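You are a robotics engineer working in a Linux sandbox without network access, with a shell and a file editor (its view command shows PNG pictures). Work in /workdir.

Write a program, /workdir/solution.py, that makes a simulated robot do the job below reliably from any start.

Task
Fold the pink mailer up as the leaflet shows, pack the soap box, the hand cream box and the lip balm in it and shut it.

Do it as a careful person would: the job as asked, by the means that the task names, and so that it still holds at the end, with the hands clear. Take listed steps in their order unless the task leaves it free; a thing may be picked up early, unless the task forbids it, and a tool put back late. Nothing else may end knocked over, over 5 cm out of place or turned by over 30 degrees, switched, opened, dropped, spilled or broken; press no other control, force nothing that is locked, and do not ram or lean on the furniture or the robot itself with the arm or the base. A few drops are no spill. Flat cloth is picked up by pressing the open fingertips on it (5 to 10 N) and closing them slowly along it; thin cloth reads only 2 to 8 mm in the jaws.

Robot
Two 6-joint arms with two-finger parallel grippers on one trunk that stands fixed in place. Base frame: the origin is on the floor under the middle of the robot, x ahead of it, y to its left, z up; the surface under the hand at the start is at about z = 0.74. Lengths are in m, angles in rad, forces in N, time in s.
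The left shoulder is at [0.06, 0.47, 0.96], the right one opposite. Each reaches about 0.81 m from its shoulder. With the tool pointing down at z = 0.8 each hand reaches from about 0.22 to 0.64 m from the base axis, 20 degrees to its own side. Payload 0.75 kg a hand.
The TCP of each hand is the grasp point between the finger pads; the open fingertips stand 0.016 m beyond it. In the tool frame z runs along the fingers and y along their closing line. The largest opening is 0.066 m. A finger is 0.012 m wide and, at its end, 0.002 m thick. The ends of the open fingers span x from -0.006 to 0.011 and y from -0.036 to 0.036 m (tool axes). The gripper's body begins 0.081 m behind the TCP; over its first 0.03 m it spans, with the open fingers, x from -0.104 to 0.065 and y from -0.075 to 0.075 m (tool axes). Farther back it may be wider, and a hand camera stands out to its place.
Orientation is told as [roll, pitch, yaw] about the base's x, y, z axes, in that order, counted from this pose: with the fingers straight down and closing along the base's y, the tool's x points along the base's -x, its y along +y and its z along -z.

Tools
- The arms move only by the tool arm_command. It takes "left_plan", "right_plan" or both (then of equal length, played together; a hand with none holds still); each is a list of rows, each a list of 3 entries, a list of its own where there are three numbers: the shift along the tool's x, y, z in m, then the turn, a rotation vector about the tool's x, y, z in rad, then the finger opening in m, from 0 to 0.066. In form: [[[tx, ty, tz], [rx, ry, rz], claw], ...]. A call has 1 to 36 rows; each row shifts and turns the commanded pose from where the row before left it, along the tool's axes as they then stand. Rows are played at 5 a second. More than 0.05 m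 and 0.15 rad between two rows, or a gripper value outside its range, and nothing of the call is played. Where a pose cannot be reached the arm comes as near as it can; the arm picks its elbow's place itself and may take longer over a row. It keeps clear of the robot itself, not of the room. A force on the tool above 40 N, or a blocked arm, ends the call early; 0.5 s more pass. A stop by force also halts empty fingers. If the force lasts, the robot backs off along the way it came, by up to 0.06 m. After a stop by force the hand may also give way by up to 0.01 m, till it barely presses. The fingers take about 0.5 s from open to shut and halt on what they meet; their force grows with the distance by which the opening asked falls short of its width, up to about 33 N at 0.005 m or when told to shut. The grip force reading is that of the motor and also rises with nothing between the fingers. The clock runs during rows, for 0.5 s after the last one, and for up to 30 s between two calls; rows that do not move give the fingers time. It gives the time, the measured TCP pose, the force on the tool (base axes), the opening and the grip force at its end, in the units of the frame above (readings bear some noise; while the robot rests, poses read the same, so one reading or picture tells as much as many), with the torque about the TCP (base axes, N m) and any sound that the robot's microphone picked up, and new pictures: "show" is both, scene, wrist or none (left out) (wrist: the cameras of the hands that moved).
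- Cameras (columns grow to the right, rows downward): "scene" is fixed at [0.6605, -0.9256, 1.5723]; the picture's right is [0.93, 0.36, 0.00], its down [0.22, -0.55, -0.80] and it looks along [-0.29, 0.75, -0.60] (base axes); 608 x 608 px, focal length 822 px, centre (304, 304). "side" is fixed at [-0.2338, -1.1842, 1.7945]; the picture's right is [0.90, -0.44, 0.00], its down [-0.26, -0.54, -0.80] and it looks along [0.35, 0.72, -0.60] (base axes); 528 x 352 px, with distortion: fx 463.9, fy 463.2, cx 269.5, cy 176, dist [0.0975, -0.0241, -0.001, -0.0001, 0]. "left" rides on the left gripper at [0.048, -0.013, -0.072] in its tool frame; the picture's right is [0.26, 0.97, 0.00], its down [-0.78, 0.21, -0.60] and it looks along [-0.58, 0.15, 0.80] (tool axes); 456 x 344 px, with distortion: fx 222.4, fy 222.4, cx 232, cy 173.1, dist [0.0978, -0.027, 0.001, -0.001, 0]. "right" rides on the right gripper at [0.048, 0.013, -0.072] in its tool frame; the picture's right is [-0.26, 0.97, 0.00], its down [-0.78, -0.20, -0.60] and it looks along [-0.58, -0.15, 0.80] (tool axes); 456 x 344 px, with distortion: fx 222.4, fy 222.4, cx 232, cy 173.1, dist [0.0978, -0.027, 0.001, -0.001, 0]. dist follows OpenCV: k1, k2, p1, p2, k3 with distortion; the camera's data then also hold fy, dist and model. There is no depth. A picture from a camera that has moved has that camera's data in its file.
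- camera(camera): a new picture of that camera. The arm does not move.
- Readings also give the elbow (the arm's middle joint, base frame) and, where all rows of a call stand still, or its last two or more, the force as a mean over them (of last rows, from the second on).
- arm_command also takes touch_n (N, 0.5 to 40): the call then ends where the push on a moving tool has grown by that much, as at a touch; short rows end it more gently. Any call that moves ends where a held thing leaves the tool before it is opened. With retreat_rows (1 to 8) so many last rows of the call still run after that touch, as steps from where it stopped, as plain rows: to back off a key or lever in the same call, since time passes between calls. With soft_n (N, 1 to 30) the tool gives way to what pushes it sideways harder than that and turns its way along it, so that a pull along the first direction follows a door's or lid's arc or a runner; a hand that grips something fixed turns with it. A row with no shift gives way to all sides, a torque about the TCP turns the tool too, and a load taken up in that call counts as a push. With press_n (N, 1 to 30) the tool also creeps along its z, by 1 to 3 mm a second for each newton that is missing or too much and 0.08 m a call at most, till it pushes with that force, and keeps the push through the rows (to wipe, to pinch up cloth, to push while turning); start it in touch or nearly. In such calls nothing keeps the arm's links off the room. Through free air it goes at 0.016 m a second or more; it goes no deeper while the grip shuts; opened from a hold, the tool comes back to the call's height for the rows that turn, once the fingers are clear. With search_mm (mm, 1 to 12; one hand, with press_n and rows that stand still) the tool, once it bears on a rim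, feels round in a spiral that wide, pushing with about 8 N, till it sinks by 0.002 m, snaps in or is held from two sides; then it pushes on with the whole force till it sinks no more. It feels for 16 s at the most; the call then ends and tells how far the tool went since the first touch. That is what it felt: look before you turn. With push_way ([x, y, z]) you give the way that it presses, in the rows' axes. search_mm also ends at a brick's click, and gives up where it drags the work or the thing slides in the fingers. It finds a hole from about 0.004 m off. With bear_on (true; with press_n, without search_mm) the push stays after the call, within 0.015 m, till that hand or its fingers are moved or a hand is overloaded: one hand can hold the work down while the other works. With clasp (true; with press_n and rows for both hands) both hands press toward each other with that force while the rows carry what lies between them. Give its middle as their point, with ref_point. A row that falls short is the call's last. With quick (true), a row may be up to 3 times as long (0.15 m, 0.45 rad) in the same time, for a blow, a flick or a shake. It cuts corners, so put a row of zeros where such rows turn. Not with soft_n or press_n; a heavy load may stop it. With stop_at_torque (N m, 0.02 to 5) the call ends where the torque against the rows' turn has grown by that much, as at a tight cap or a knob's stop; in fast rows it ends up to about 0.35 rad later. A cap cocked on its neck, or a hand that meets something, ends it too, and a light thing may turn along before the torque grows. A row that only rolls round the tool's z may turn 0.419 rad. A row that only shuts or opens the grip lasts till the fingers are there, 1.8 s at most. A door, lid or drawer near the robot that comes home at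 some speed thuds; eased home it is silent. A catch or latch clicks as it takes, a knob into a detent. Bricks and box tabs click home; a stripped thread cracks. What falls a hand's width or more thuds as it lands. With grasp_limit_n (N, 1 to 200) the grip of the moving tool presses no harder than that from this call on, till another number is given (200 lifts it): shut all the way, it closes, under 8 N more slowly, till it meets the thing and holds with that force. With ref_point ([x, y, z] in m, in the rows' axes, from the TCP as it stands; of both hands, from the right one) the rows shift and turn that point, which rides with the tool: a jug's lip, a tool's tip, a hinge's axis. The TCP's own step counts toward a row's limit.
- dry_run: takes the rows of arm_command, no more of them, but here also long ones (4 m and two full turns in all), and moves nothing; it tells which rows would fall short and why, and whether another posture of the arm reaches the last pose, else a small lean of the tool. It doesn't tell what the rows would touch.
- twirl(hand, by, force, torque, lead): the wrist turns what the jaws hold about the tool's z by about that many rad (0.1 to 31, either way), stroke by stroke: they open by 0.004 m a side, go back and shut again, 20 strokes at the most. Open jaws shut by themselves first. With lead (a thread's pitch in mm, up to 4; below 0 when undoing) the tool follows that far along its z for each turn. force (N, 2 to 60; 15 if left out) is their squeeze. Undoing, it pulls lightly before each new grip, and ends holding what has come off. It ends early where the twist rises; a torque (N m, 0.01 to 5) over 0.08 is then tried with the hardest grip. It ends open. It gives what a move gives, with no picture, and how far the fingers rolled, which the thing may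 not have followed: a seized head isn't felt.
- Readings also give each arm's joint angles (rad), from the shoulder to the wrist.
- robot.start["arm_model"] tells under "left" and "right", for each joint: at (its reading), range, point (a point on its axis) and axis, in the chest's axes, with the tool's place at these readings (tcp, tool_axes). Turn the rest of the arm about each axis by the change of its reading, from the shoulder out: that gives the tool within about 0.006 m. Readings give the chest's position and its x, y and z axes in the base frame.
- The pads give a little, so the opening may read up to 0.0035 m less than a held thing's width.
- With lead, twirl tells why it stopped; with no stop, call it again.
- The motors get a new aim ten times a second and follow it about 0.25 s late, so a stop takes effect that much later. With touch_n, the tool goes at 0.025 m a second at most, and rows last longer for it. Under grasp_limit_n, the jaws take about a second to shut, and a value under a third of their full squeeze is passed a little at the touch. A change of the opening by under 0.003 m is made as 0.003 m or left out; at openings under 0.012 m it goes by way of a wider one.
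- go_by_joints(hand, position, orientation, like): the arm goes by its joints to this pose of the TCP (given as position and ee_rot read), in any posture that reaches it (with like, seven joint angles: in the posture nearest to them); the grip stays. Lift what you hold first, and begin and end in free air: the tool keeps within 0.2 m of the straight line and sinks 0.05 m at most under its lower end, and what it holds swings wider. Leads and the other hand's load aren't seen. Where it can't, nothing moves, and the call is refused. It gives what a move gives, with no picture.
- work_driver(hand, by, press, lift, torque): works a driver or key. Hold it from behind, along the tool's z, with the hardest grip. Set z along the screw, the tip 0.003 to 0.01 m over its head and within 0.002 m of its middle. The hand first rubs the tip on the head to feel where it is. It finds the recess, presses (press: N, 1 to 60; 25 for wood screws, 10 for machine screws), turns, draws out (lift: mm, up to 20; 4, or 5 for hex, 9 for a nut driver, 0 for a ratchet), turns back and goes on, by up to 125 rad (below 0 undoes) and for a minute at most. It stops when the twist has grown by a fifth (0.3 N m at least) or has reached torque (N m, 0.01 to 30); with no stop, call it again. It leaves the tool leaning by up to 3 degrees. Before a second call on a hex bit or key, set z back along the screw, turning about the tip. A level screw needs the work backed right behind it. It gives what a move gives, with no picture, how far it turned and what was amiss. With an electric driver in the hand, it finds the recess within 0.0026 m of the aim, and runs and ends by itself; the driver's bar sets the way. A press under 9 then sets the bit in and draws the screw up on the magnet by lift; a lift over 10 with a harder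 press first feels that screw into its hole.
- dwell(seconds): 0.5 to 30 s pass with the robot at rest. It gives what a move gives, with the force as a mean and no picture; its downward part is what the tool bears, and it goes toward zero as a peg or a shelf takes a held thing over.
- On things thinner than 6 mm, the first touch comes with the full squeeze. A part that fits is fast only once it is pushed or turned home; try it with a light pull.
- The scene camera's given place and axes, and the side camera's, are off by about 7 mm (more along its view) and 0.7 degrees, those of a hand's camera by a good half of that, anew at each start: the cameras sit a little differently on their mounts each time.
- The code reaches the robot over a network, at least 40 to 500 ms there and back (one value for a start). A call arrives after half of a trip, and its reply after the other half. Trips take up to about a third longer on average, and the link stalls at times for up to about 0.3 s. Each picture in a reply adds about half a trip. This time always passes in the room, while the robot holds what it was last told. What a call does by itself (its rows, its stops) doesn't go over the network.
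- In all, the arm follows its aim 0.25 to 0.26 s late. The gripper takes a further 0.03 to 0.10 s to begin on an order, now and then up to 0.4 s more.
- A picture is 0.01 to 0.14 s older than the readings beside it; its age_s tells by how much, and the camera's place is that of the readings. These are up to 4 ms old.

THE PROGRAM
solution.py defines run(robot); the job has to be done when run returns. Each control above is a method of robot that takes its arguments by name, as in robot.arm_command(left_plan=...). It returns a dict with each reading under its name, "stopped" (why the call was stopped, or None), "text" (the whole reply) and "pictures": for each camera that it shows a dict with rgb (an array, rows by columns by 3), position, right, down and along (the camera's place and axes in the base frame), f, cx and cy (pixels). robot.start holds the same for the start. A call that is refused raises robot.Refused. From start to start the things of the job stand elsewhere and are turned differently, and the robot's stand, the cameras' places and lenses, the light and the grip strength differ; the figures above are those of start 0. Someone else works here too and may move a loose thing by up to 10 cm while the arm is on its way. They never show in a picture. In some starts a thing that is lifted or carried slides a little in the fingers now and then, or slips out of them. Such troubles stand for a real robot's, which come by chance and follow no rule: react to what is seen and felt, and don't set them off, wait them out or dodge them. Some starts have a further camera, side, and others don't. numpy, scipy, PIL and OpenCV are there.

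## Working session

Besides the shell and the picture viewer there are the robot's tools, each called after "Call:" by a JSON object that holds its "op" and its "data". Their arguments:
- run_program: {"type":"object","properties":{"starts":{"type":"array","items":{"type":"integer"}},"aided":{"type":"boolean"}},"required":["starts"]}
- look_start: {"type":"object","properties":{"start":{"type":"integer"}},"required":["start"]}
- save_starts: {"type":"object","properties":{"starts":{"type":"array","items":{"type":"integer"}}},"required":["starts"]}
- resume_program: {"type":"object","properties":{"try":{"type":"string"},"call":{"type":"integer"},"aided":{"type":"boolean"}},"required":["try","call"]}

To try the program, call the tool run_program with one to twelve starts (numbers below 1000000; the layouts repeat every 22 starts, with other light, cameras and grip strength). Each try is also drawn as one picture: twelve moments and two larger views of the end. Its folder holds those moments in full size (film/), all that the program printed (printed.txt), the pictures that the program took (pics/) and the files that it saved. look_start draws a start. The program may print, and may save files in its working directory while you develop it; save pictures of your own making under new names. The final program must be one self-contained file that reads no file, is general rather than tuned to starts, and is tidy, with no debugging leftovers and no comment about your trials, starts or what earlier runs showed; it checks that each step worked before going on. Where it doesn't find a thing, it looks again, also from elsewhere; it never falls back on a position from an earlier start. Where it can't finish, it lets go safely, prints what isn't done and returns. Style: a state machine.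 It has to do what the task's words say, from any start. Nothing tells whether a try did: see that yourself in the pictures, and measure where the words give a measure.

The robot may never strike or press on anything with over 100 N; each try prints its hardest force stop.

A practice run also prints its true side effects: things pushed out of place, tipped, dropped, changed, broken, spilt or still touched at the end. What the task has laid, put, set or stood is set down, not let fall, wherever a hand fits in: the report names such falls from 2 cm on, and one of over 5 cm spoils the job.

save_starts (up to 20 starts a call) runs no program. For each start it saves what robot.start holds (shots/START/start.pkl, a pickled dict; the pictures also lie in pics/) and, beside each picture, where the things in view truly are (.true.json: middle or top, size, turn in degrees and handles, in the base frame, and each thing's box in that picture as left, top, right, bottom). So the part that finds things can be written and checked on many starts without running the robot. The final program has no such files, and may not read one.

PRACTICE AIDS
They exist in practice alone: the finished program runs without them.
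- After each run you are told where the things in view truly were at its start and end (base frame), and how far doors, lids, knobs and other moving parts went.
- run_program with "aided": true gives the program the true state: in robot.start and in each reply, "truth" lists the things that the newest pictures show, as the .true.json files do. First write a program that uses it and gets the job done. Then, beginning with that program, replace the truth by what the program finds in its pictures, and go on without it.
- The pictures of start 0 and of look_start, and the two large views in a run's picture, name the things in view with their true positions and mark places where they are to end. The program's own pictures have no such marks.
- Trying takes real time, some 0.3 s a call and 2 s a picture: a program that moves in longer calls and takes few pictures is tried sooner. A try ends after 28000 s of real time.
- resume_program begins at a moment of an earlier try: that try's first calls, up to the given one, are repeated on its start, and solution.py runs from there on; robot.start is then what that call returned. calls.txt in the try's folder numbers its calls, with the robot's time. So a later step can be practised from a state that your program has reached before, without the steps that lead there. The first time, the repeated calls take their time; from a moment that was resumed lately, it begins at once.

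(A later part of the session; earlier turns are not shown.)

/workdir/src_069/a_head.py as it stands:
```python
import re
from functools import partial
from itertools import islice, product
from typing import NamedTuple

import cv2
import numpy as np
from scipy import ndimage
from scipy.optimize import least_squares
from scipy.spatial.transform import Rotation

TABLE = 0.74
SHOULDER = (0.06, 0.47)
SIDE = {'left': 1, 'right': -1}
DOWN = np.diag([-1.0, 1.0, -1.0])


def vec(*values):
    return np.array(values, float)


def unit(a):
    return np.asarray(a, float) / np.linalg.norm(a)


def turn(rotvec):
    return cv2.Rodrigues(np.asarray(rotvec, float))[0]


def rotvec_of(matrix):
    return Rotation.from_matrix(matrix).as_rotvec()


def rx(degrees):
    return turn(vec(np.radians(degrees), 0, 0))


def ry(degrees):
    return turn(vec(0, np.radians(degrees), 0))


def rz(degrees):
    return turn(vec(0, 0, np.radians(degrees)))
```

```bash
cd /workdir && ls && wc -l src/*.py
```

```text
__pycache__
build.py
clear.py
dev.py
dry.py
exp.py
geo.py
harness.py
last.sh
lay.py
lg.sh
lib.py
lib_069.py
lv.sh
mont.py
pics
runs
shots
sm.py
solution.py
src
src_069
start0
sub.py
t1.py
t10.py
t11.py
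t12.py
t13.py
t14.py
t15.py
t16.py
t17.py
t2.py
t20.py
t21.py
t22.py
t3.py
t4.py
t5.py
t6.py
t7.py
t8.py
t9.py
v
viz.py
   46 src/a_head.py
  134 src/b_model.py
  302 src/c_vision.py
  295 src/d_arm.py
  114 src/e_eyes.py
  172 src/f_bench.py
  433 src/g_fold.py
  173 src/h_pack.py
  141 src/i_job.py
    1 src/z_dev.py
 1811 total
```

```bash
cd /workdir && cat src/a_head.py src/b_model.py src/d_arm.py
```

```text
import re
from collections import Counter
from contextlib import suppress
from functools import partial
from itertools import islice, product
from typing import Callable, NamedTuple

import cv2
import numpy as np
from scipy import ndimage
from scipy.optimize import least_squares
from scipy.spatial import KDTree
from scipy.spatial.transform import Rotation

TABLE = 0.74
SHOULDER = (0.06, 0.47)
SIDE = {'left': 1, 'right': -1}
DOWN = np.diag([-1.0, 1.0, -1.0])


def vec(*values):
    return np.array(values, float)


def unit(a):
    return np.asarray(a, float) / np.linalg.norm(a)


def turn(rotvec):
    return cv2.Rodrigues(np.asarray(rotvec, float))[0]


def rotvec_of(matrix):
    return Rotation.from_matrix(matrix).as_rotvec()


def rx(degrees):
    return turn(vec(np.radians(degrees), 0, 0))


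def ry(degrees):
    return turn(vec(0, np.radians(degrees), 0))


def rz(degrees):
    return turn(vec(0, 0, np.radians(degrees)))
# ---------------------------------------------------------------- shapes
# Mailer frame: origin on the table under the middle of the base, u toward the
# lid, v to the left, w up. Outlines and places in this frame are in mm.

CARD = 3.0
HALF_DEPTH, HALF_WIDTH, HEIGHT = 56.5, 98.3, 63.0


class Plate:
    """A prism: its outline, points along the rims of both faces with the rims' directions, and points all over it (m)."""

    def __init__(self, outline, thickness):
        self.outline = np.array([(u, v, 0) for u, v in outline]) / 1000
        self.half = vec(0, 0, thickness / 2000)
        points, ways = [], []
        for a, b in zip(self.outline, np.roll(self.outline, -1, axis=0)):
            count = max(1, round(np.linalg.norm(b - a) / 0.004))
            points += [a + (b - a) * (i + 0.5) / count for i in range(count)]
            ways += [unit(b - a)] * count
        self.rim, self.ways = np.vstack([points + self.half, points - self.half]), np.vstack([ways, ways])
        contour = self.outline[:, :2].astype(np.float32)
        u, v = (np.arange(low + 0.003, high, 0.012) for low, high in zip(contour.min(0), contour.max(0)))
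        self.face = np.array([(a, b, 0) for a in u for b in v if cv2.pointPolygonTest(contour, (a, b), False) > 0])


def mirrored(half):
    return half + [(u, -v) for u, v in half[::-1]]


def make_panels():
    """name: (parent, point on the hinge, hinge axis, plate), all on the flat blank"""
    panels = {
        'base': (None, (0, 0), (1, 0), mirrored([(-56.5, 98.3), (56.5, 98.3)])),
        'front': ('base', (-56.5, 0), (0, 1), mirrored([(-109, 3), (-112, 8), (-119, 10), (-119, 95), (-56.5, 95)])),
        'back': ('base', (56.5, 0), (0, -1), mirrored([(56.5, 95), (119.4, 95)])),
        'lid': ('back', (119.4, 0), (0, -1), mirrored([(119.4, 87.5), (229.1, 87.5)])),
        'tuck': ('lid', (229.1, 0), (0, -1), mirrored([(229.1, 86), (266, 86), (273, 84.6), (279, 80.7),
                                                      (283, 75), (284.5, 68)])),
    }
    ear = [(60, 95), (60, 142), (63, 145), (103, 145), (116, 122), (118, 95)]
    sides = {
        'front ear': ('front', 95, [(-u, v) for u, v in ear]),
        'back ear': ('back', 95, ear),
        'outer': ('base', 98.3, [(-56.5, 98.3), (-56.5, 161.3), (56.5, 161.3), (56.5, 98.3)]),
        'top': ('{} outer', 161.3, [(-53, 161.3), (-53, 168.3), (53, 168.3), (53, 161.3)]),
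        'inner': ('{} top', 168.3, [(-53, 168.3), (-50.5, 229), (-39, 229), (-38, 232), (-22, 232), (-21, 229),
                                    (21, 229), (22, 232), (38, 232), (39, 229), (50.5, 229), (53, 168.3)]),
        'wing': ('lid', 87.5, [(121, 87.5), (123, 98), (131, 111), (145, 124), (170, 140), (199, 141), (220, 87.5)]),
    }
    for hand, s in SIDE.items():
        for name, (parent, v0, outline) in sides.items():
            panels[f'{hand} {name}'] = (parent.format(hand), (0, s * v0), (s, 0), [(u, s * v) for u, v in outline])
    return {name: (parent, vec(*point, 0) / 1000, vec(*axis, 0), Plate(outline, CARD))
            for name, (parent, point, axis, outline) in panels.items()}


PANELS = make_panels()


class Mailer:
    """Where the mailer lies (x, y in m, yaw in degrees) and how far each crease is folded (degrees)."""
    name = 'mailer'

    def __init__(self, x, y, yaw, folds=None):
        self.x, self.y, self.yaw = x, y, yaw
        self.folds = dict.fromkeys(PANELS, 0.0) | (folds or {})
        self.origin, self.axes = vec(x, y, TABLE), rz(yaw)

    def moved(self, x, y, yaw):
        return Mailer(self.x + x, self.y + y, self.yaw + yaw, self.folds)

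    def folded(self, folds):
        return Mailer(self.x, self.y, self.yaw, self.folds | folds)

    def point(self, u, v, w):
        return self.origin + self.axes @ vec(u, v, w) / 1000

    def local(self, point):
        return (point - self.origin) @ self.axes * 1000

    def frames(self):
        """For each panel (R, t), which carry its place on the flat blank into the base frame."""
        out = {'base': (self.axes, self.point(0, 0, CARD / 2))}
        for name, (parent, point, axis, _) in PANELS.items():
            if parent:
                R, t = out[parent]
                fold = turn(axis * np.radians(self.folds[name]))
                out[name] = R @ fold, t + R @ (point - fold @ point)
        return out

    def plates(self):
        return [(PANELS[name][3], R, t) for name, (R, t) in self.frames().items()]


def oblong(length, width):
    return mirrored([(-length / 2, width / 2), (length / 2, width / 2)])


SHAPES = {'soap box': Plate(oblong(68, 44), 17), 'hand cream box': Plate(oblong(95, 28), 17),
          'lip balm': Plate([(21 * np.cos(a), 21 * np.sin(a)) for a in np.radians(range(0, 360, 15))], 16)}


class Item(NamedTuple):
    """One of the things to pack; its first axis runs along its length."""
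    name: str
    centre: np.ndarray
    axes: np.ndarray

    @classmethod
    def lying(cls, name, x, y, yaw, floor=0.0):
        return cls(name, vec(x, y, TABLE + floor + SHAPES[name].half[2]), rz(yaw))

    @property
    def round(self):
        return len(SHAPES[self.name].outline) > 4

    @property
    def width(self):
        return np.ptp(SHAPES[self.name].outline[:, 1])

    @property
    def yaw(self):
        return np.degrees(np.arctan2(self.axes[1, 0], self.axes[0, 0]))

    def plates(self):
        return [(SHAPES[self.name], self.axes, self.centre)]


def rim_points(thing):
    return np.vstack([plate.rim @ R.T + t for plate, R, t in thing.plates()])


def face_points(thing):
    return np.vstack([plate.face @ R.T + t for plate, R, t in thing.plates()])
# ---------------------------------------------------------------- the arms

OPEN = 0.066
FINGERTIP = vec(0.004, 0, 0.016)
JOINTS = [0, 1, 3, 4, 5, 6]
STIFFNESS = vec(90, 230, 250, 45, 85, 15)
# Boxes in the tool's frame (mm): rail, camera, bracket and wrist; then a finger's sections (x range, thickness, z range).
BODY = [(-32, 25, 0, 75, -95, -66), (25, 65, 0, 35, -110, -60), (-104, -32, 0, 22, -130, -92), (-35, 35, 0, 35, -230, -95)]
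FINGER = [(-7, 12, 7, 2, 16), (-14, 15, 12, -12, 2), (-21, 19, 18, -27, -12), (-28, 22, 24, -66, -27)]


def tool_axes(toward_wrist, closing):
    """The tool's axes, from the direction of the wrist as seen from the fingertips and the rough closing line."""
    z = -unit(toward_wrist)
    x = unit(np.cross(closing, z))
    return np.column_stack([x, np.cross(z, x), z])


class Aim(NamedTuple):
    """A true pose of a hand, told by a fingertip: that on the tool's +y or -y side, or (0) the point between them.

    push is the force (N, base axes) that the fingertip is to exert there.
    """
    point: np.ndarray
    axes: np.ndarray
    gap: float
    finger: int = 0
    push: np.ndarray = vec(0, 0, 0)

    @property
    def tcp(self):
        return self.point - self.axes @ (FINGERTIP + (0, self.finger * self.gap / 2, 0))

    def told_by(self, finger):
        return self._replace(point=self.point + self.axes[:, 1] * (finger - self.finger) * self.gap / 2, finger=finger)

    def shifted(self, shift):
        return self._replace(point=self.point + shift)

    def drawn_back(self, distance):
        return self.shifted(-distance * self.axes[:, 2])

    def relaxed(self):
        return self._replace(push=vec(0, 0, 0))

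    def toward(self, other, share):
        start = self.told_by(other.finger)
        return Aim(start.point + (other.point - start.point) * share,
                   turn(rotvec_of(other.axes @ start.axes.T) * share) @ start.axes,
                   start.gap + (other.gap - start.gap) * share, other.finger,
                   start.push + (other.push - start.push) * share)

    def clearance(self, points):
        """How far (m) the gripper with its cameras and the wrist stand from the nearest of the points."""
        fingers = [(x0, x1, self.gap * 500, self.gap * 500 + thick, z0, z1) for x0, x1, thick, z0, z1 in FINGER]
        boxes = np.array(BODY + fingers).reshape(-1, 3, 2) / 1000
        near = (points[np.linalg.norm(points - self.tcp, axis=1) < 0.28] - self.tcp) @ self.axes
        near[:, 1] = np.abs(near[:, 1])
        beyond = np.maximum(boxes[:, None, :, 0] - near, near - boxes[:, None, :, 1])
        return np.linalg.norm(np.maximum(beyond, 0), axis=2).min(initial=0.1)


class Arm:
    """One arm: its kinematics, the errors of its readings, and the lead that makes up for its joints' friction."""

    def __init__(self, hand, start):
        self.hand, self.side = hand, SIDE[hand]
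        model = start['arm_model'][hand]
        chest, frame = np.array(start['chest position']), np.array(start['chest axes'])
        self.rest = np.array(model['at'])[JOINTS]
        self.limits = np.array(model['range'])[JOINTS].T
        self.pivots = chest + np.array(model['point'])[JOINTS] @ frame
        self.hinges = np.array([unit(axis) for axis in np.array(model['axis'])[JOINTS] @ frame])
        self.rest_tcp = chest + np.array(model['tcp']) @ frame
        self.rest_axes = Rotation.from_matrix((np.array(model['tool_axes']) @ frame).T).as_matrix()
        self.offsets, self.calibrated, self.mount = np.zeros(6), np.zeros(6), np.zeros(6)
        self.band, self.sag = np.radians([0.3, 0.6, 0.5, 0.35, 0.3, 0.4]), np.zeros(6)
        self.note(start)
        self.halt(self.gap)

    def note(self, reply):
        self.joints = np.array(reply[f'{self.hand}_joint angles'])[JOINTS]
        self.gap = float(np.clip(reply[f'{self.hand}_finger_gap'], 0, OPEN))
        self.force = np.array(reply[f'{self.hand}_wrist_force'])

    def halt(self, gap):
        """Takes the pose that is read for the one that was commanded."""
        self.sent, self.wanted = self.joints.copy(), self.joints.copy()
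        self.drift, self.trim, self.load = np.zeros(6), np.zeros(6), np.zeros(6)
        self.aim = self.where()._replace(gap=gap)

    def set_offsets(self, offsets):
        """Takes new errors for the joints' readings; the hand stays where it is."""
        self.offsets = offsets
        self.aim = self.pose_at(self.wanted, self.aim.gap).told_by(self.aim.finger)._replace(push=self.aim.push)

    def forward(self, joints):
        """The TCP's place and axes, and their Jacobian."""
        R, t, hinges, pivots = np.eye(3), np.zeros(3), [], []
        for hinge, pivot, angle in zip(self.hinges, self.pivots, joints - self.rest):
            hinges.append(R @ hinge)
            pivots.append(R @ pivot + t)
            step = turn(hinges[-1] * angle)
            R, t = step @ R, step @ (t - pivots[-1]) + pivots[-1]
        tcp = R @ self.rest_tcp + t
        return tcp, R @ self.rest_axes, np.hstack([np.cross(hinges, tcp - np.array(pivots)), hinges]).T

    def inverse(self, aim, joints):
        """The readings, near the given ones, at which the hand truly stands at the aim, or as near as it comes."""
        low, high = self.limits + vec(0.05, -0.05)[:, None]
        low[2] = 0.3
        for _ in range(12):
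            tcp, axes, jacobian = self.forward(joints + self.offsets)
            scale = vec(1, 1, 1, 0.1, 0.1, 0.1)
            miss, jacobian = np.r_[aim.tcp - tcp, rotvec_of(aim.axes @ axes.T)] * scale, jacobian * scale[:, None]
            if np.linalg.norm(miss) < 1e-4:
                break
            step = np.linalg.solve(jacobian.T @ jacobian + 2e-5 * np.eye(6), jacobian.T @ miss)
            if joints[2] + step[2] < low[2]:
                jacobian[:, 2] = 0
                step = np.linalg.solve(jacobian.T @ jacobian + 2e-4 * np.eye(6), jacobian.T @ miss)
            joints = np.clip(joints + step, low, high)
        return joints

    def pose_at(self, joints, gap):
        tcp, axes, _ = self.forward(joints + self.offsets)
        return Aim(tcp + axes @ FINGERTIP, axes, gap)

    def miss(self, aim, joints):
        """How far (m) the hand stands from the aim at these readings; a turn counts as its arc at 0.1 m."""
        pose = self.pose_at(joints, aim.gap)
        return np.linalg.norm(pose.tcp - aim.tcp) + 0.1 * np.linalg.norm(rotvec_of(pose.axes @ aim.axes.T))

    def posture(self, aim):
        """The readings that reach the aim with the wrist bent the usual way."""
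        found = []
        for roll in 0, -2, 2:
            joints = np.r_[self.rest[:5], roll]
            start = self.pose_at(joints, aim.gap)
            for share in np.linspace(0.2, 1, 5):
                joints = self.inverse(start.toward(aim, share), joints)
            if joints[4] < 0:
                joints[3:] = joints[3] - np.copysign(np.pi, joints[3]), -joints[4], joints[5] - np.copysign(np.pi, joints[5])
                joints = self.inverse(aim, joints)
            found.append(joints)
            if self.miss(aim, joints) < 0.001:
                break
        return min(found, key=lambda joints: self.miss(aim, joints))

    def reaches(self, aim):
        """Whether the hand gets to the aim with play to spare in its joints."""
        joints = self.posture(aim)
        return self.miss(aim, joints) < 0.001 and joints[2] > 0.5 and joints[4] > 0.25 and abs(joints[5]) < 2.9

    def route(self, aims):
        """Fills in aims between the given ones where the hand has to turn far, so that its wrist can follow."""
        last, joints, out = self.aim, self.wanted, []
        for aim in aims:
            goal = self.posture(aim)
            count = int(np.abs(goal - joints)[3:].max() / 0.4) + 1
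            for share in np.linspace(0, 1, count + 1)[1:-1]:
                out.append(last.told_by(0).toward(aim.told_by(0), share)._replace(
                    axes=self.forward(joints + (goal - joints) * share + self.offsets)[1]))
            out.append(aim)
            last, joints = aim, goal
        return out

    def where(self, finger=0):
        """Where the hand truly is."""
        return self.pose_at(self.joints, self.gap).told_by(finger)

    def lag(self):
        """From the hand to its aim."""
        return self.aim.tcp - self.where().tcp

    def command(self, aim):
        """Carries the command on to the aim; gives the joint angles and the opening to ask for."""
        joints = self.inverse(aim, self.wanted)
        load = self.forward(joints)[2].T @ np.r_[aim.push, np.cross(aim.point - aim.tcp, aim.push)] / STIFFNESS
        self.drift = np.clip(self.drift + (joints + load - self.wanted - self.load) / np.radians(0.15), -1, 1)
        self.trim *= np.exp(-np.abs(joints - self.wanted) / 0.05)
        self.aim, self.wanted, self.load = aim, joints, load
        return joints + load + self.sag + self.band * self.drift + self.trim, float(np.clip(aim.gap, 0, OPEN))

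    def row(self, joints):
        """The shift and the turn from the last command to these joint angles."""
        before, axes, _ = self.forward(self.sent)
        after, new_axes, _ = self.forward(joints)
        return (after - before) @ axes, rotvec_of(axes.T @ new_axes)

    def learn_friction(self):
        """After a move through free air: how far the joints trail."""
        miss = np.clip(self.wanted + self.trim - self.joints, -0.01, 0.01) * (np.abs(self.drift) > 0.99)
        self.sag += 0.1 * miss
        self.band = np.clip(self.band + 0.15 * miss * self.drift, 0.002, 0.03)

    def correct(self):
        """Sets the next row to take up what is left between the hand and its aim."""
        miss = self.wanted - self.joints
        way = np.where(np.abs(miss) > np.radians(0.06), np.sign(miss), 0)
        self.trim += np.where(way * self.drift > 0.99, miss, 0)
        self.drift = np.where(way != 0, way, self.drift)


class Mishap(Exception):
    """A step did not go as planned."""


class Hands:
    """Moves the two arms along straight lines between aims."""

    def __init__(self, robot):
        self.robot = robot
        self.left, self.right = Arm('left', robot.start), Arm('right', robot.start)
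        self.reply = robot.start
        self.clicks = 0

    def other(self, arm):
        return self.right if arm is self.left else self.left

    def note(self, reply):
        self.reply = reply
        self.clicks += reply['text'].count('click')
        self.left.note(reply)
        self.right.note(reply)

    @staticmethod
    def add_rows(rows, commands):
        """Adds the row, or as many as its length needs, that takes each arm to its command."""
        steps = [arm.row(joints) for arm, (joints, _) in commands.items()]
        count = 1 + int(max(max(np.linalg.norm(shift) / 0.045, np.linalg.norm(turned) / 0.135) for shift, turned in steps))
        for arm, (joints, gap) in commands.items():
            for between in np.linspace(arm.sent, joints, count + 1)[1:]:
                shift, turned = arm.row(between)
                rows[arm].append([shift.tolist(), turned.tolist(), gap])
                arm.sent = between

    def play(self, paths, step=0.03, rest=0, holding=False, **options):
        """Takes each arm through its aims, side by side, by at most step (m) a row; rest rows stand still.

        Unless a hand is holding something, card that slips out from between its fingers does not end the move.
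        """
        stages = [dict(zip(paths, aims)) for aims in zip(*paths.values())]
        rows, beginnings = {arm: [] for arm in paths}, []
        for stage in stages:
            beginnings.append(len(next(iter(rows.values()))))
            starts = {arm: arm.aim.told_by(aim.finger) for arm, aim in stage.items()}
            count = int(np.ceil(max(max(np.linalg.norm(aim.point - starts[arm].point) / step,
                                        np.linalg.norm(aim.tcp - starts[arm].tcp) / 0.033,
                                        np.linalg.norm(aim.push - starts[arm].push) / 6,
                                        np.linalg.norm(rotvec_of(aim.axes.T @ starts[arm].axes)) / 0.1, 1)
                                    for arm, aim in stage.items()) - 1e-6))
            for i in range(1, count + 1):
                self.add_rows(rows, {arm: arm.command(starts[arm].toward(aim, i / count)) for arm, aim in stage.items()})
        for arm, plan in rows.items():
            plan += [[[0, 0, 0], [0, 0, 0], plan[-1][2]]] * rest
        length = len(next(iter(rows.values())))
        for first in range(0, length, 36):
            plans = {f'{arm.hand}_plan': plan[first:first + 36] for arm, plan in rows.items()}
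            now = {name: value for name, value in options.items() if name != 'show' or first + 36 >= length}
            self.note(self.robot.arm_command(**plans, **now))
            trouble = self.reply['stopped'] or 'out of reach' in self.reply['text'] and 'a hand cannot get there'
            if trouble:
                idle = {arm: [arm.aim] * len(stages) for arm in (self.left, self.right) if arm not in paths}
                for arm in self.left, self.right:
                    arm.halt(arm.aim.gap if arm in idle else arm.gap if arm.gap > 0.004 else 0)
                if holding or 'left the tool' not in trouble:
                    raise Mishap(trouble)
                row = re.search(r'row (\d+)', trouble)
                stage = np.searchsorted(beginnings, first + (int(row[1]) if row else 36)) - 1
                return self.play({arm: aims[stage:] for arm, aims in (paths | idle).items()}, step, rest, **options)

    def go(self, arm, *aims, **options):
        self.play({arm: aims}, **options)

    def travel(self, arm, *aims, **options):
        """A move that ends in free air."""
        self.go(arm, *arm.route(aims), **options)
        arm.learn_friction()

    def travel_both(self, aims):
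        routes = {arm: arm.route([aim]) for arm, aim in aims.items()}
        length = max(map(len, routes.values()))
        self.play({arm: route + route[-1:] * (length - len(route)) for arm, route in routes.items()})

    def settle(self, arm, tolerance=0.002):
        """Brings a hand in free air to within the tolerance of its aim."""
        for _ in range(4):
            if np.linalg.norm(arm.lag()) < tolerance:
                break
            arm.correct()
            self.go(arm, arm.aim)

    def wait(self, seconds):
        self.note(self.robot.dwell(seconds=seconds))
```

```bash
cd /workdir && cat src/e_eyes.py src/f_bench.py
```

```text
# ---------------------------------------------------------------- looking

PLAY = np.radians([0.15, 0.2, 0.2, 0.7, 0.5, 0.5])


class Eyes:
    """Takes pictures and keeps the cameras' true poses."""

    def __init__(self, robot, hands):
        self.robot, self.hands = robot, hands
        self.room = {name: None for name in ('scene', 'side') if name in robot.start['pictures']}
        self.in_tool = {}
        for arm in hands.left, hands.right:
            tcp, axes, _ = arm.forward(arm.joints)
            position, camera = View(robot.start['pictures'][arm.hand]).given
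            self.in_tool[arm] = (position - tcp) @ axes, axes.T @ camera

    def from_room(self):
        views = []
        for name, pose in self.room.items():
            views.append(View(self.robot.camera(camera=name)['pictures'][name]))
            views[-1].name, views[-1].arm, views[-1].pose = name, None, pose or views[-1].given
        return views

    def from_hand(self, arm):
        reply = self.robot.camera(camera=arm.hand)
        view = View(reply['pictures'][arm.hand])
        tcp, axes, _ = arm.forward(arm.joints)
        view.name, view.arm, view.joints, view.gap = arm.hand, arm, arm.joints, arm.gap
        view.in_tool = (view.given[0] - tcp) @ axes, axes.T @ view.given[1]
        view.pose = self.hand_camera(view, arm.offsets)
        return view

    @staticmethod
    def hand_camera(view, offsets):
        tcp, axes, _ = view.arm.forward(view.joints + offsets)
        position, turned = nudged(view.in_tool, view.arm.mount)
        return tcp + axes @ position, axes @ turned

    def calibrate(self, views, blank):
        """Measures the errors of arms and cameras against the flat blank. Gives the blank's place, or None."""
        arms = self.hands.left, self.hands.right
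        for arm in arms:
            mount = fit_mount([view for view in views if view.arm is arm])
            if mount is None:
                return None
            arm.mount = mount
        measured = []
        for view in views:
            rough = self.hand_camera(view, view.arm.offsets) if view.arm else view.given
            sigmas = [0.012] * 3 + [0.05 if view.arm else 0.015] * 3
            reaches = (40, 30, 24, 16, 10, 6, 4, 3) if view.arm else (20, 14, 10, 6, 4, 3)
            fit = refine([view], lambda p: (blank, [nudged(rough, p)]), sigmas, reaches)
            if fit.share > 0.6 and fit.agree > 60:
                if view.arm:
                    tcp, _, jacobian = view.arm.forward(view.joints)
                    jacobian[:3] += np.cross(jacobian[3:].T, rough[0] - tcp).T
                    spread = (jacobian * PLAY ** 2) @ jacobian.T + np.diag([0.0007] * 3 + [0.002] * 3) ** 2
                else:
                    spread = np.diag([0.008] * 3 + [0.012] * 3) ** 2
                whiten = np.linalg.inv(np.linalg.cholesky(fit.covariance + spread))
                measured.append((view, nudged(rough, fit.values), whiten))
        if any(sum(view.arm is arm for view, _, _ in measured) < 3 for arm in arms):
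            return None

        def carried(pose, change):
            return blank.origin + vec(*change[:2], 0) + rz(change[2]) @ (pose[0] - blank.origin), rz(change[2]) @ pose[1]

        def residuals(x):
            offsets = dict(zip(arms, (x[3:9], x[9:15])))
            out = [x[3:] / np.radians(2)]
            for view, pose, whiten in measured:
                model = self.hand_camera(view, offsets[view.arm]) if view.arm else view.given
                seen = carried(pose, x)
                out.append(whiten @ np.r_[model[0] - seen[0], rotvec_of(model[1] @ seen[1].T)])
            for arm in arms:
                joints = np.mean([view.joints for view in views if view.arm is arm], axis=0)
                out.append(arm.forward(joints)[2][:3] @ offsets[arm] / 0.006)
            return np.concatenate(out)

        x = least_squares(residuals, np.zeros(15), loss='soft_l1', f_scale=2, x_scale='jac').x
        for arm, offsets in zip(arms, (x[3:9], x[9:15])):
            arm.calibrated = offsets
            arm.set_offsets(offsets)
        self.room.update({view.name: carried(pose, x) for view, pose, _ in measured if not view.arm})
        return blank.moved(*x[:3])

    def track(self, views, mailer, slack, folds):
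        """Fits the mailer's place (known within slack, m) and the named folds (each known within a range of degrees)."""
        folds = folds or {}
        first = 3 + len(folds)
        for name, (low, high) in folds.items():
            if high - low > 30:
                mailer = max((mailer.folded({name: angle}) for angle in np.arange(low, high + 1, 6.0)),
                             key=lambda guess: overlap(views, guess))

        def state_of(p):
            changes = p[first:].reshape(-1, 6)
            poses = [self.hand_camera(view, view.arm.calibrated + change) if view.arm else nudged(view.pose, change)
                     for view, change in zip(views, changes)]
            return mailer.moved(*p[:3]).folded({name: mailer.folds[name] + d for name, d in zip(folds, p[3:])}), poses

        sigmas = [slack, slack, slack * 400] + [min(10, (high - low) / 2) for low, high in folds.values()]
        for view in views:
            sigmas += list(PLAY) if view.arm else [0.001] * 6 if self.room[view.name] else [0.008] * 6
        fit = refine(views, state_of, sigmas, (30, 22, 16, 10, 6, 4, 3))
        return state_of(fit.values)[0], fit

    def adopt(self, views, fit):
        """Takes over what a fit of track says about the errors of the arms in their present postures."""
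        for view, change in zip(views, fit.values[-6 * len(views):].reshape(-1, 6)):
            if view.arm and fit.share > 0.6:
                view.arm.set_offsets(view.arm.calibrated + change)
                view.pose = self.hand_camera(view, view.arm.offsets)
# ---------------------------------------------------------------- moves that all steps share

WORK_X, WORK_Y = 0.395, 0.02
PLATFORM = np.array([(0.18, y, z) for y in np.arange(-0.6, 0.6, 0.02) for z in (0.79, 0.81, 0.83)])


class Bench:
    """What the robot knows of the table, and its basic moves. Places, directions and forces are told in the mailer's frame."""

    def __init__(self, robot):
        self.robot = robot
        self.hands = Hands(robot)
        self.eyes = Eyes(robot, self.hands)
        self.arms = self.left, self.right = self.hands.left, self.hands.right
        self.mailer = None
        self.far = None     # how far ahead the blank reached: the leaflet's stand may begin just beyond
        self.items, self.clutter = {}, np.zeros((0, 3))
        self.attempt = 0    # how often the present step has been tried before

    def note_folds(self, folds):
        self.mailer = self.mailer.folded(folds)

    def at(self, place, wrist, closing, gap=OPEN, finger=0, push=(0, 0, 0)):
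        return Aim(self.mailer.point(*place), self.mailer.axes @ tool_axes(wrist, closing), gap, finger, self.mailer.axes @ push)

    def on(self, panel, folds, place, wrist, closing, gap, finger=0, push=(0, 0, 0)):
        """An aim that rides on a panel; its place and directions are told on the flat blank, from the card's middle plane."""
        R, t = self.mailer.folded(folds).frames()[panel]
        return Aim(R @ place / 1000 + t, R @ tool_axes(wrist, closing), gap, finger, self.mailer.axes @ push)

    def against(self, panel, folds, place, wrist, closing, gap, finger=0, force=0, off=0):
        """An aim with a fingertip on a panel's outer face (place on the flat blank), which pushes square to it."""
        R, t = self.mailer.folded(folds).frames()[panel]
        return Aim(R @ vec(*place, -CARD / 2 - off) / 1000 + t, self.mailer.axes @ tool_axes(wrist, closing), gap, finger, R[:, 2] * force)

    def beside(self, aim, u, v, w):
        return aim.shifted(self.mailer.axes @ vec(u, v, w) / 1000)

    @staticmethod
    def parked(arm):
        return Aim(vec(0.32, 0.3 * arm.side, 0.98), DOWN, OPEN)

    def obstacles(self, but=None):
        things = [self.mailer] + [item for name, item in self.items.items() if name != but]
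        points = np.vstack([self.clutter, PLATFORM, face_points(self.mailer)] + [rim_points(thing)[::3] for thing in things])
        return points[points[:, 2] > TABLE + 0.008]

    def move_clear(self, arm, goal, rises, but=None, **options):
        """Takes the lowest of the clear ways up, across and down to the goal."""
        start, obstacles, ways = arm.aim.relaxed(), self.obstacles(but), []
        turning_place = vec(0.33, 0.27 * arm.side, 0)
        for rise, detour in product(rises, (False, True)):
            height = max(start.point[2], goal.point[2], TABLE + rise)
            stops = [start] + [start._replace(point=turning_place), goal._replace(point=turning_place)] * detour + [goal]
            aims = arm.route([aim._replace(point=vec(*aim.point[:2], height)) for aim in stops] + [goal])
            room = min(a.toward(b, share).clearance(obstacles) for a, b in zip(aims[:-2], aims[1:]) for share in (0.25, 0.5, 0.75, 1))
            ways.append((room, aims))
            if room > 0.02:
                break
        self.hands.travel(arm, *max(ways, key=lambda way: way[0])[1], **options)

    def bear(self, arm, force, sideways=0):
        """Aims at where the fingertip has got to, so that it presses down with just that force."""
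        self.hands.go(arm, arm.aim._replace(point=arm.where(arm.aim.finger).point, push=self.mailer.axes @ vec(0, sideways, -force)))

    def insist(self, arm, ways):
        """Leads the aim on, along those of the mailer's axes that are marked, until the hand has got to where it was sent."""
        goal = arm.aim.tcp
        for _ in range(4):
            miss = self.mailer.axes @ ((goal - arm.where().tcp) @ self.mailer.axes * ways)
            if np.linalg.norm(miss) < 0.003 or np.linalg.norm(arm.force) > 22:
                break
            self.hands.go(arm, arm.aim.shifted(miss * min(0.8, 0.008 / np.linalg.norm(miss))), step=0.004)

    def land(self, arm, aim, force):
        """Lowers a fingertip onto the surface at the aim and presses on it."""
        self.hands.travel(arm, self.beside(aim, 0, 0, 8), step=0.02)
        self.hands.settle(arm)
        for depth in range(1, 14, 2):
            self.hands.go(arm, self.beside(aim, 0, 0, -depth), step=0.004)
            if arm.lag()[2] < -0.0032:
                break
        else:
            raise Mishap('a fingertip found nothing to press on')
        log('   land', depth, arm.lag() * 1000, arm.force)
        self.bear(arm, force)

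    def hold(self, arm, u, v, wrist, closing, force):
        """Holds the card down on the table with the tips of the shut fingers."""
        aim = self.at((u, v, CARD), wrist, closing, 0)
        self.hands.travel(arm, self.beside(arm.aim, 0, 0, 40), self.beside(aim, 0, 0, 50))
        self.land(arm, aim, force)

    def let_go(self, arm, height):
        self.hands.go(arm, arm.aim.relaxed(), self.beside(arm.aim.relaxed(), 0, 0, height), step=0.015)

    def pinch(self, aims):
        """Shuts the fingers on the card."""
        self.hands.play({arm: [aim._replace(gap=0)] for arm, aim in aims.items()}, rest=3, grasp_limit_n=200)
        st(self, 'pinched', *aims)
        if any(not 0.0008 < arm.gap < 0.008 for arm in aims):
            raise Mishap('the fingers missed the card')

    def withdraw(self, arm, gap, distance):
        """Lets go, and backs out along the fingers."""
        free = arm.where()._replace(gap=arm.aim.gap)
        self.hands.go(arm, free, free._replace(gap=gap), rest=2)
        self.hands.go(arm, arm.aim.drawn_back(distance))

    def viewpoint(self, arm, target, toward_camera, distance):
        """The aim at which a hand's camera looks at the target (base frame), with the fingers hanging below it."""
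        along = -unit(toward_camera)
        down = unit(vec(0, 0, -1) + along * along[2])
        position, axes = self.eyes.in_tool[arm]
        tool = np.column_stack([np.cross(-down, along), -down, along]) @ axes.T
        return Aim(target - along * distance + tool @ (FINGERTIP - position), tool, OPEN)

    def look(self, arms, slack, folds=None, shapes=()):
        """Measures the mailer's place, known within slack (m), and the named folds, each known within a range. Gives the views.

        shapes are sets of folds of which the likeliest is taken to begin with.
        """
        views = self.eyes.from_room() + [self.eyes.from_hand(arm) for arm in arms]
        mailer = self.mailer
        for _ in range(2 if shapes else 1):
            mailer = max((mailer.folded(shape) for shape in shapes), key=partial(overlap, views), default=mailer)
            mailer, fit = self.eyes.track(views, mailer, slack, folds)
        if fit.share < 0.62 and len(arms) == 2:
            others = [self.eyes.track(views, guess, 0.015, folds) for guess in search_mailer(views, self.mailer)]
            mailer, fit = max([(mailer, fit)] + others, key=lambda found: found[1].agree)
        seen(self, mailer, fit, views)
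        if fit.share < 0.45:
            raise Mishap('the mailer is not seen where it was')
        self.eyes.adopt(views, fit)
        self.mailer = mailer
        return views

    def look_from(self, arm, slack, folds=None):
        self.hands.travel(arm, self.viewpoint(arm, self.mailer.point(20, 60 * arm.side, 30), self.mailer.axes @ (-0.3, arm.side, 1.1), 0.28))
        self.look([arm], slack, folds)

    def look_around(self, folds=None, slack=0.01, shapes=()):
        ahead = (-0.3, -0.5, -0.15)[self.attempt % 3]
        for arm in self.arms:
            self.hands.travel(arm, self.viewpoint(arm, self.mailer.point(20, 0, 30), (ahead, arm.side, 1.1), 0.33))
        return self.look(self.arms, slack, folds, shapes)

    def survey(self):
        """Finds the flat blank, and measures the errors of the arms and cameras against it."""
        for arm in self.arms:
            self.hands.travel(arm, self.parked(arm))
        views = self.eyes.from_room()
        if self.attempt == 0:
            blank = search_blank(views + [View(picture) for picture in self.robot.start['pictures'].values()])
        else:
            for arm in self.arms:
                self.hands.travel(arm, self.viewpoint(arm, vec(0.3 + 0.03 * self.attempt, 0, TABLE), (0, 0.6 * arm.side, 1), 0.4))
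            blank = search_blank(views + [self.eyes.from_hand(arm) for arm in self.arms])
            self.hands.travel_both({arm: self.parked(arm) for arm in self.arms})
        if blank is None:
            raise Mishap('the mailer is not in sight')
        self.far = min(self.far or 1, rim_points(blank)[:, 0].max())
        for arm in self.arms:
            s = arm.side
            for (x, y, z), wrist, closing in (((30, 150, 170), (0.4, 0.1, 1), (0, 1, 0)), ((-20, 90, 130), (0.1, 0.6, 1), (0, 1, 0)),
                                              ((0, 90, 150), (-0.3, 0.1, 1), (s, 0, 0)), ((60, 170, 170), (0.1, 0.2, 1), (s, 0, 0))):
                self.hands.travel(arm, Aim(blank.origin + vec(x, s * y, z) / 1000, tool_axes(vec(1, s, 1) * wrist, closing), OPEN))
                views.append(self.eyes.from_hand(arm))
            self.hands.travel(arm, self.parked(arm))
        if shifted_between(views[0], self.eyes.from_room()[0], blank):
            raise Mishap('the mailer was moved while it was measured')
        self.mailer = self.eyes.calibrate(views, blank)
```

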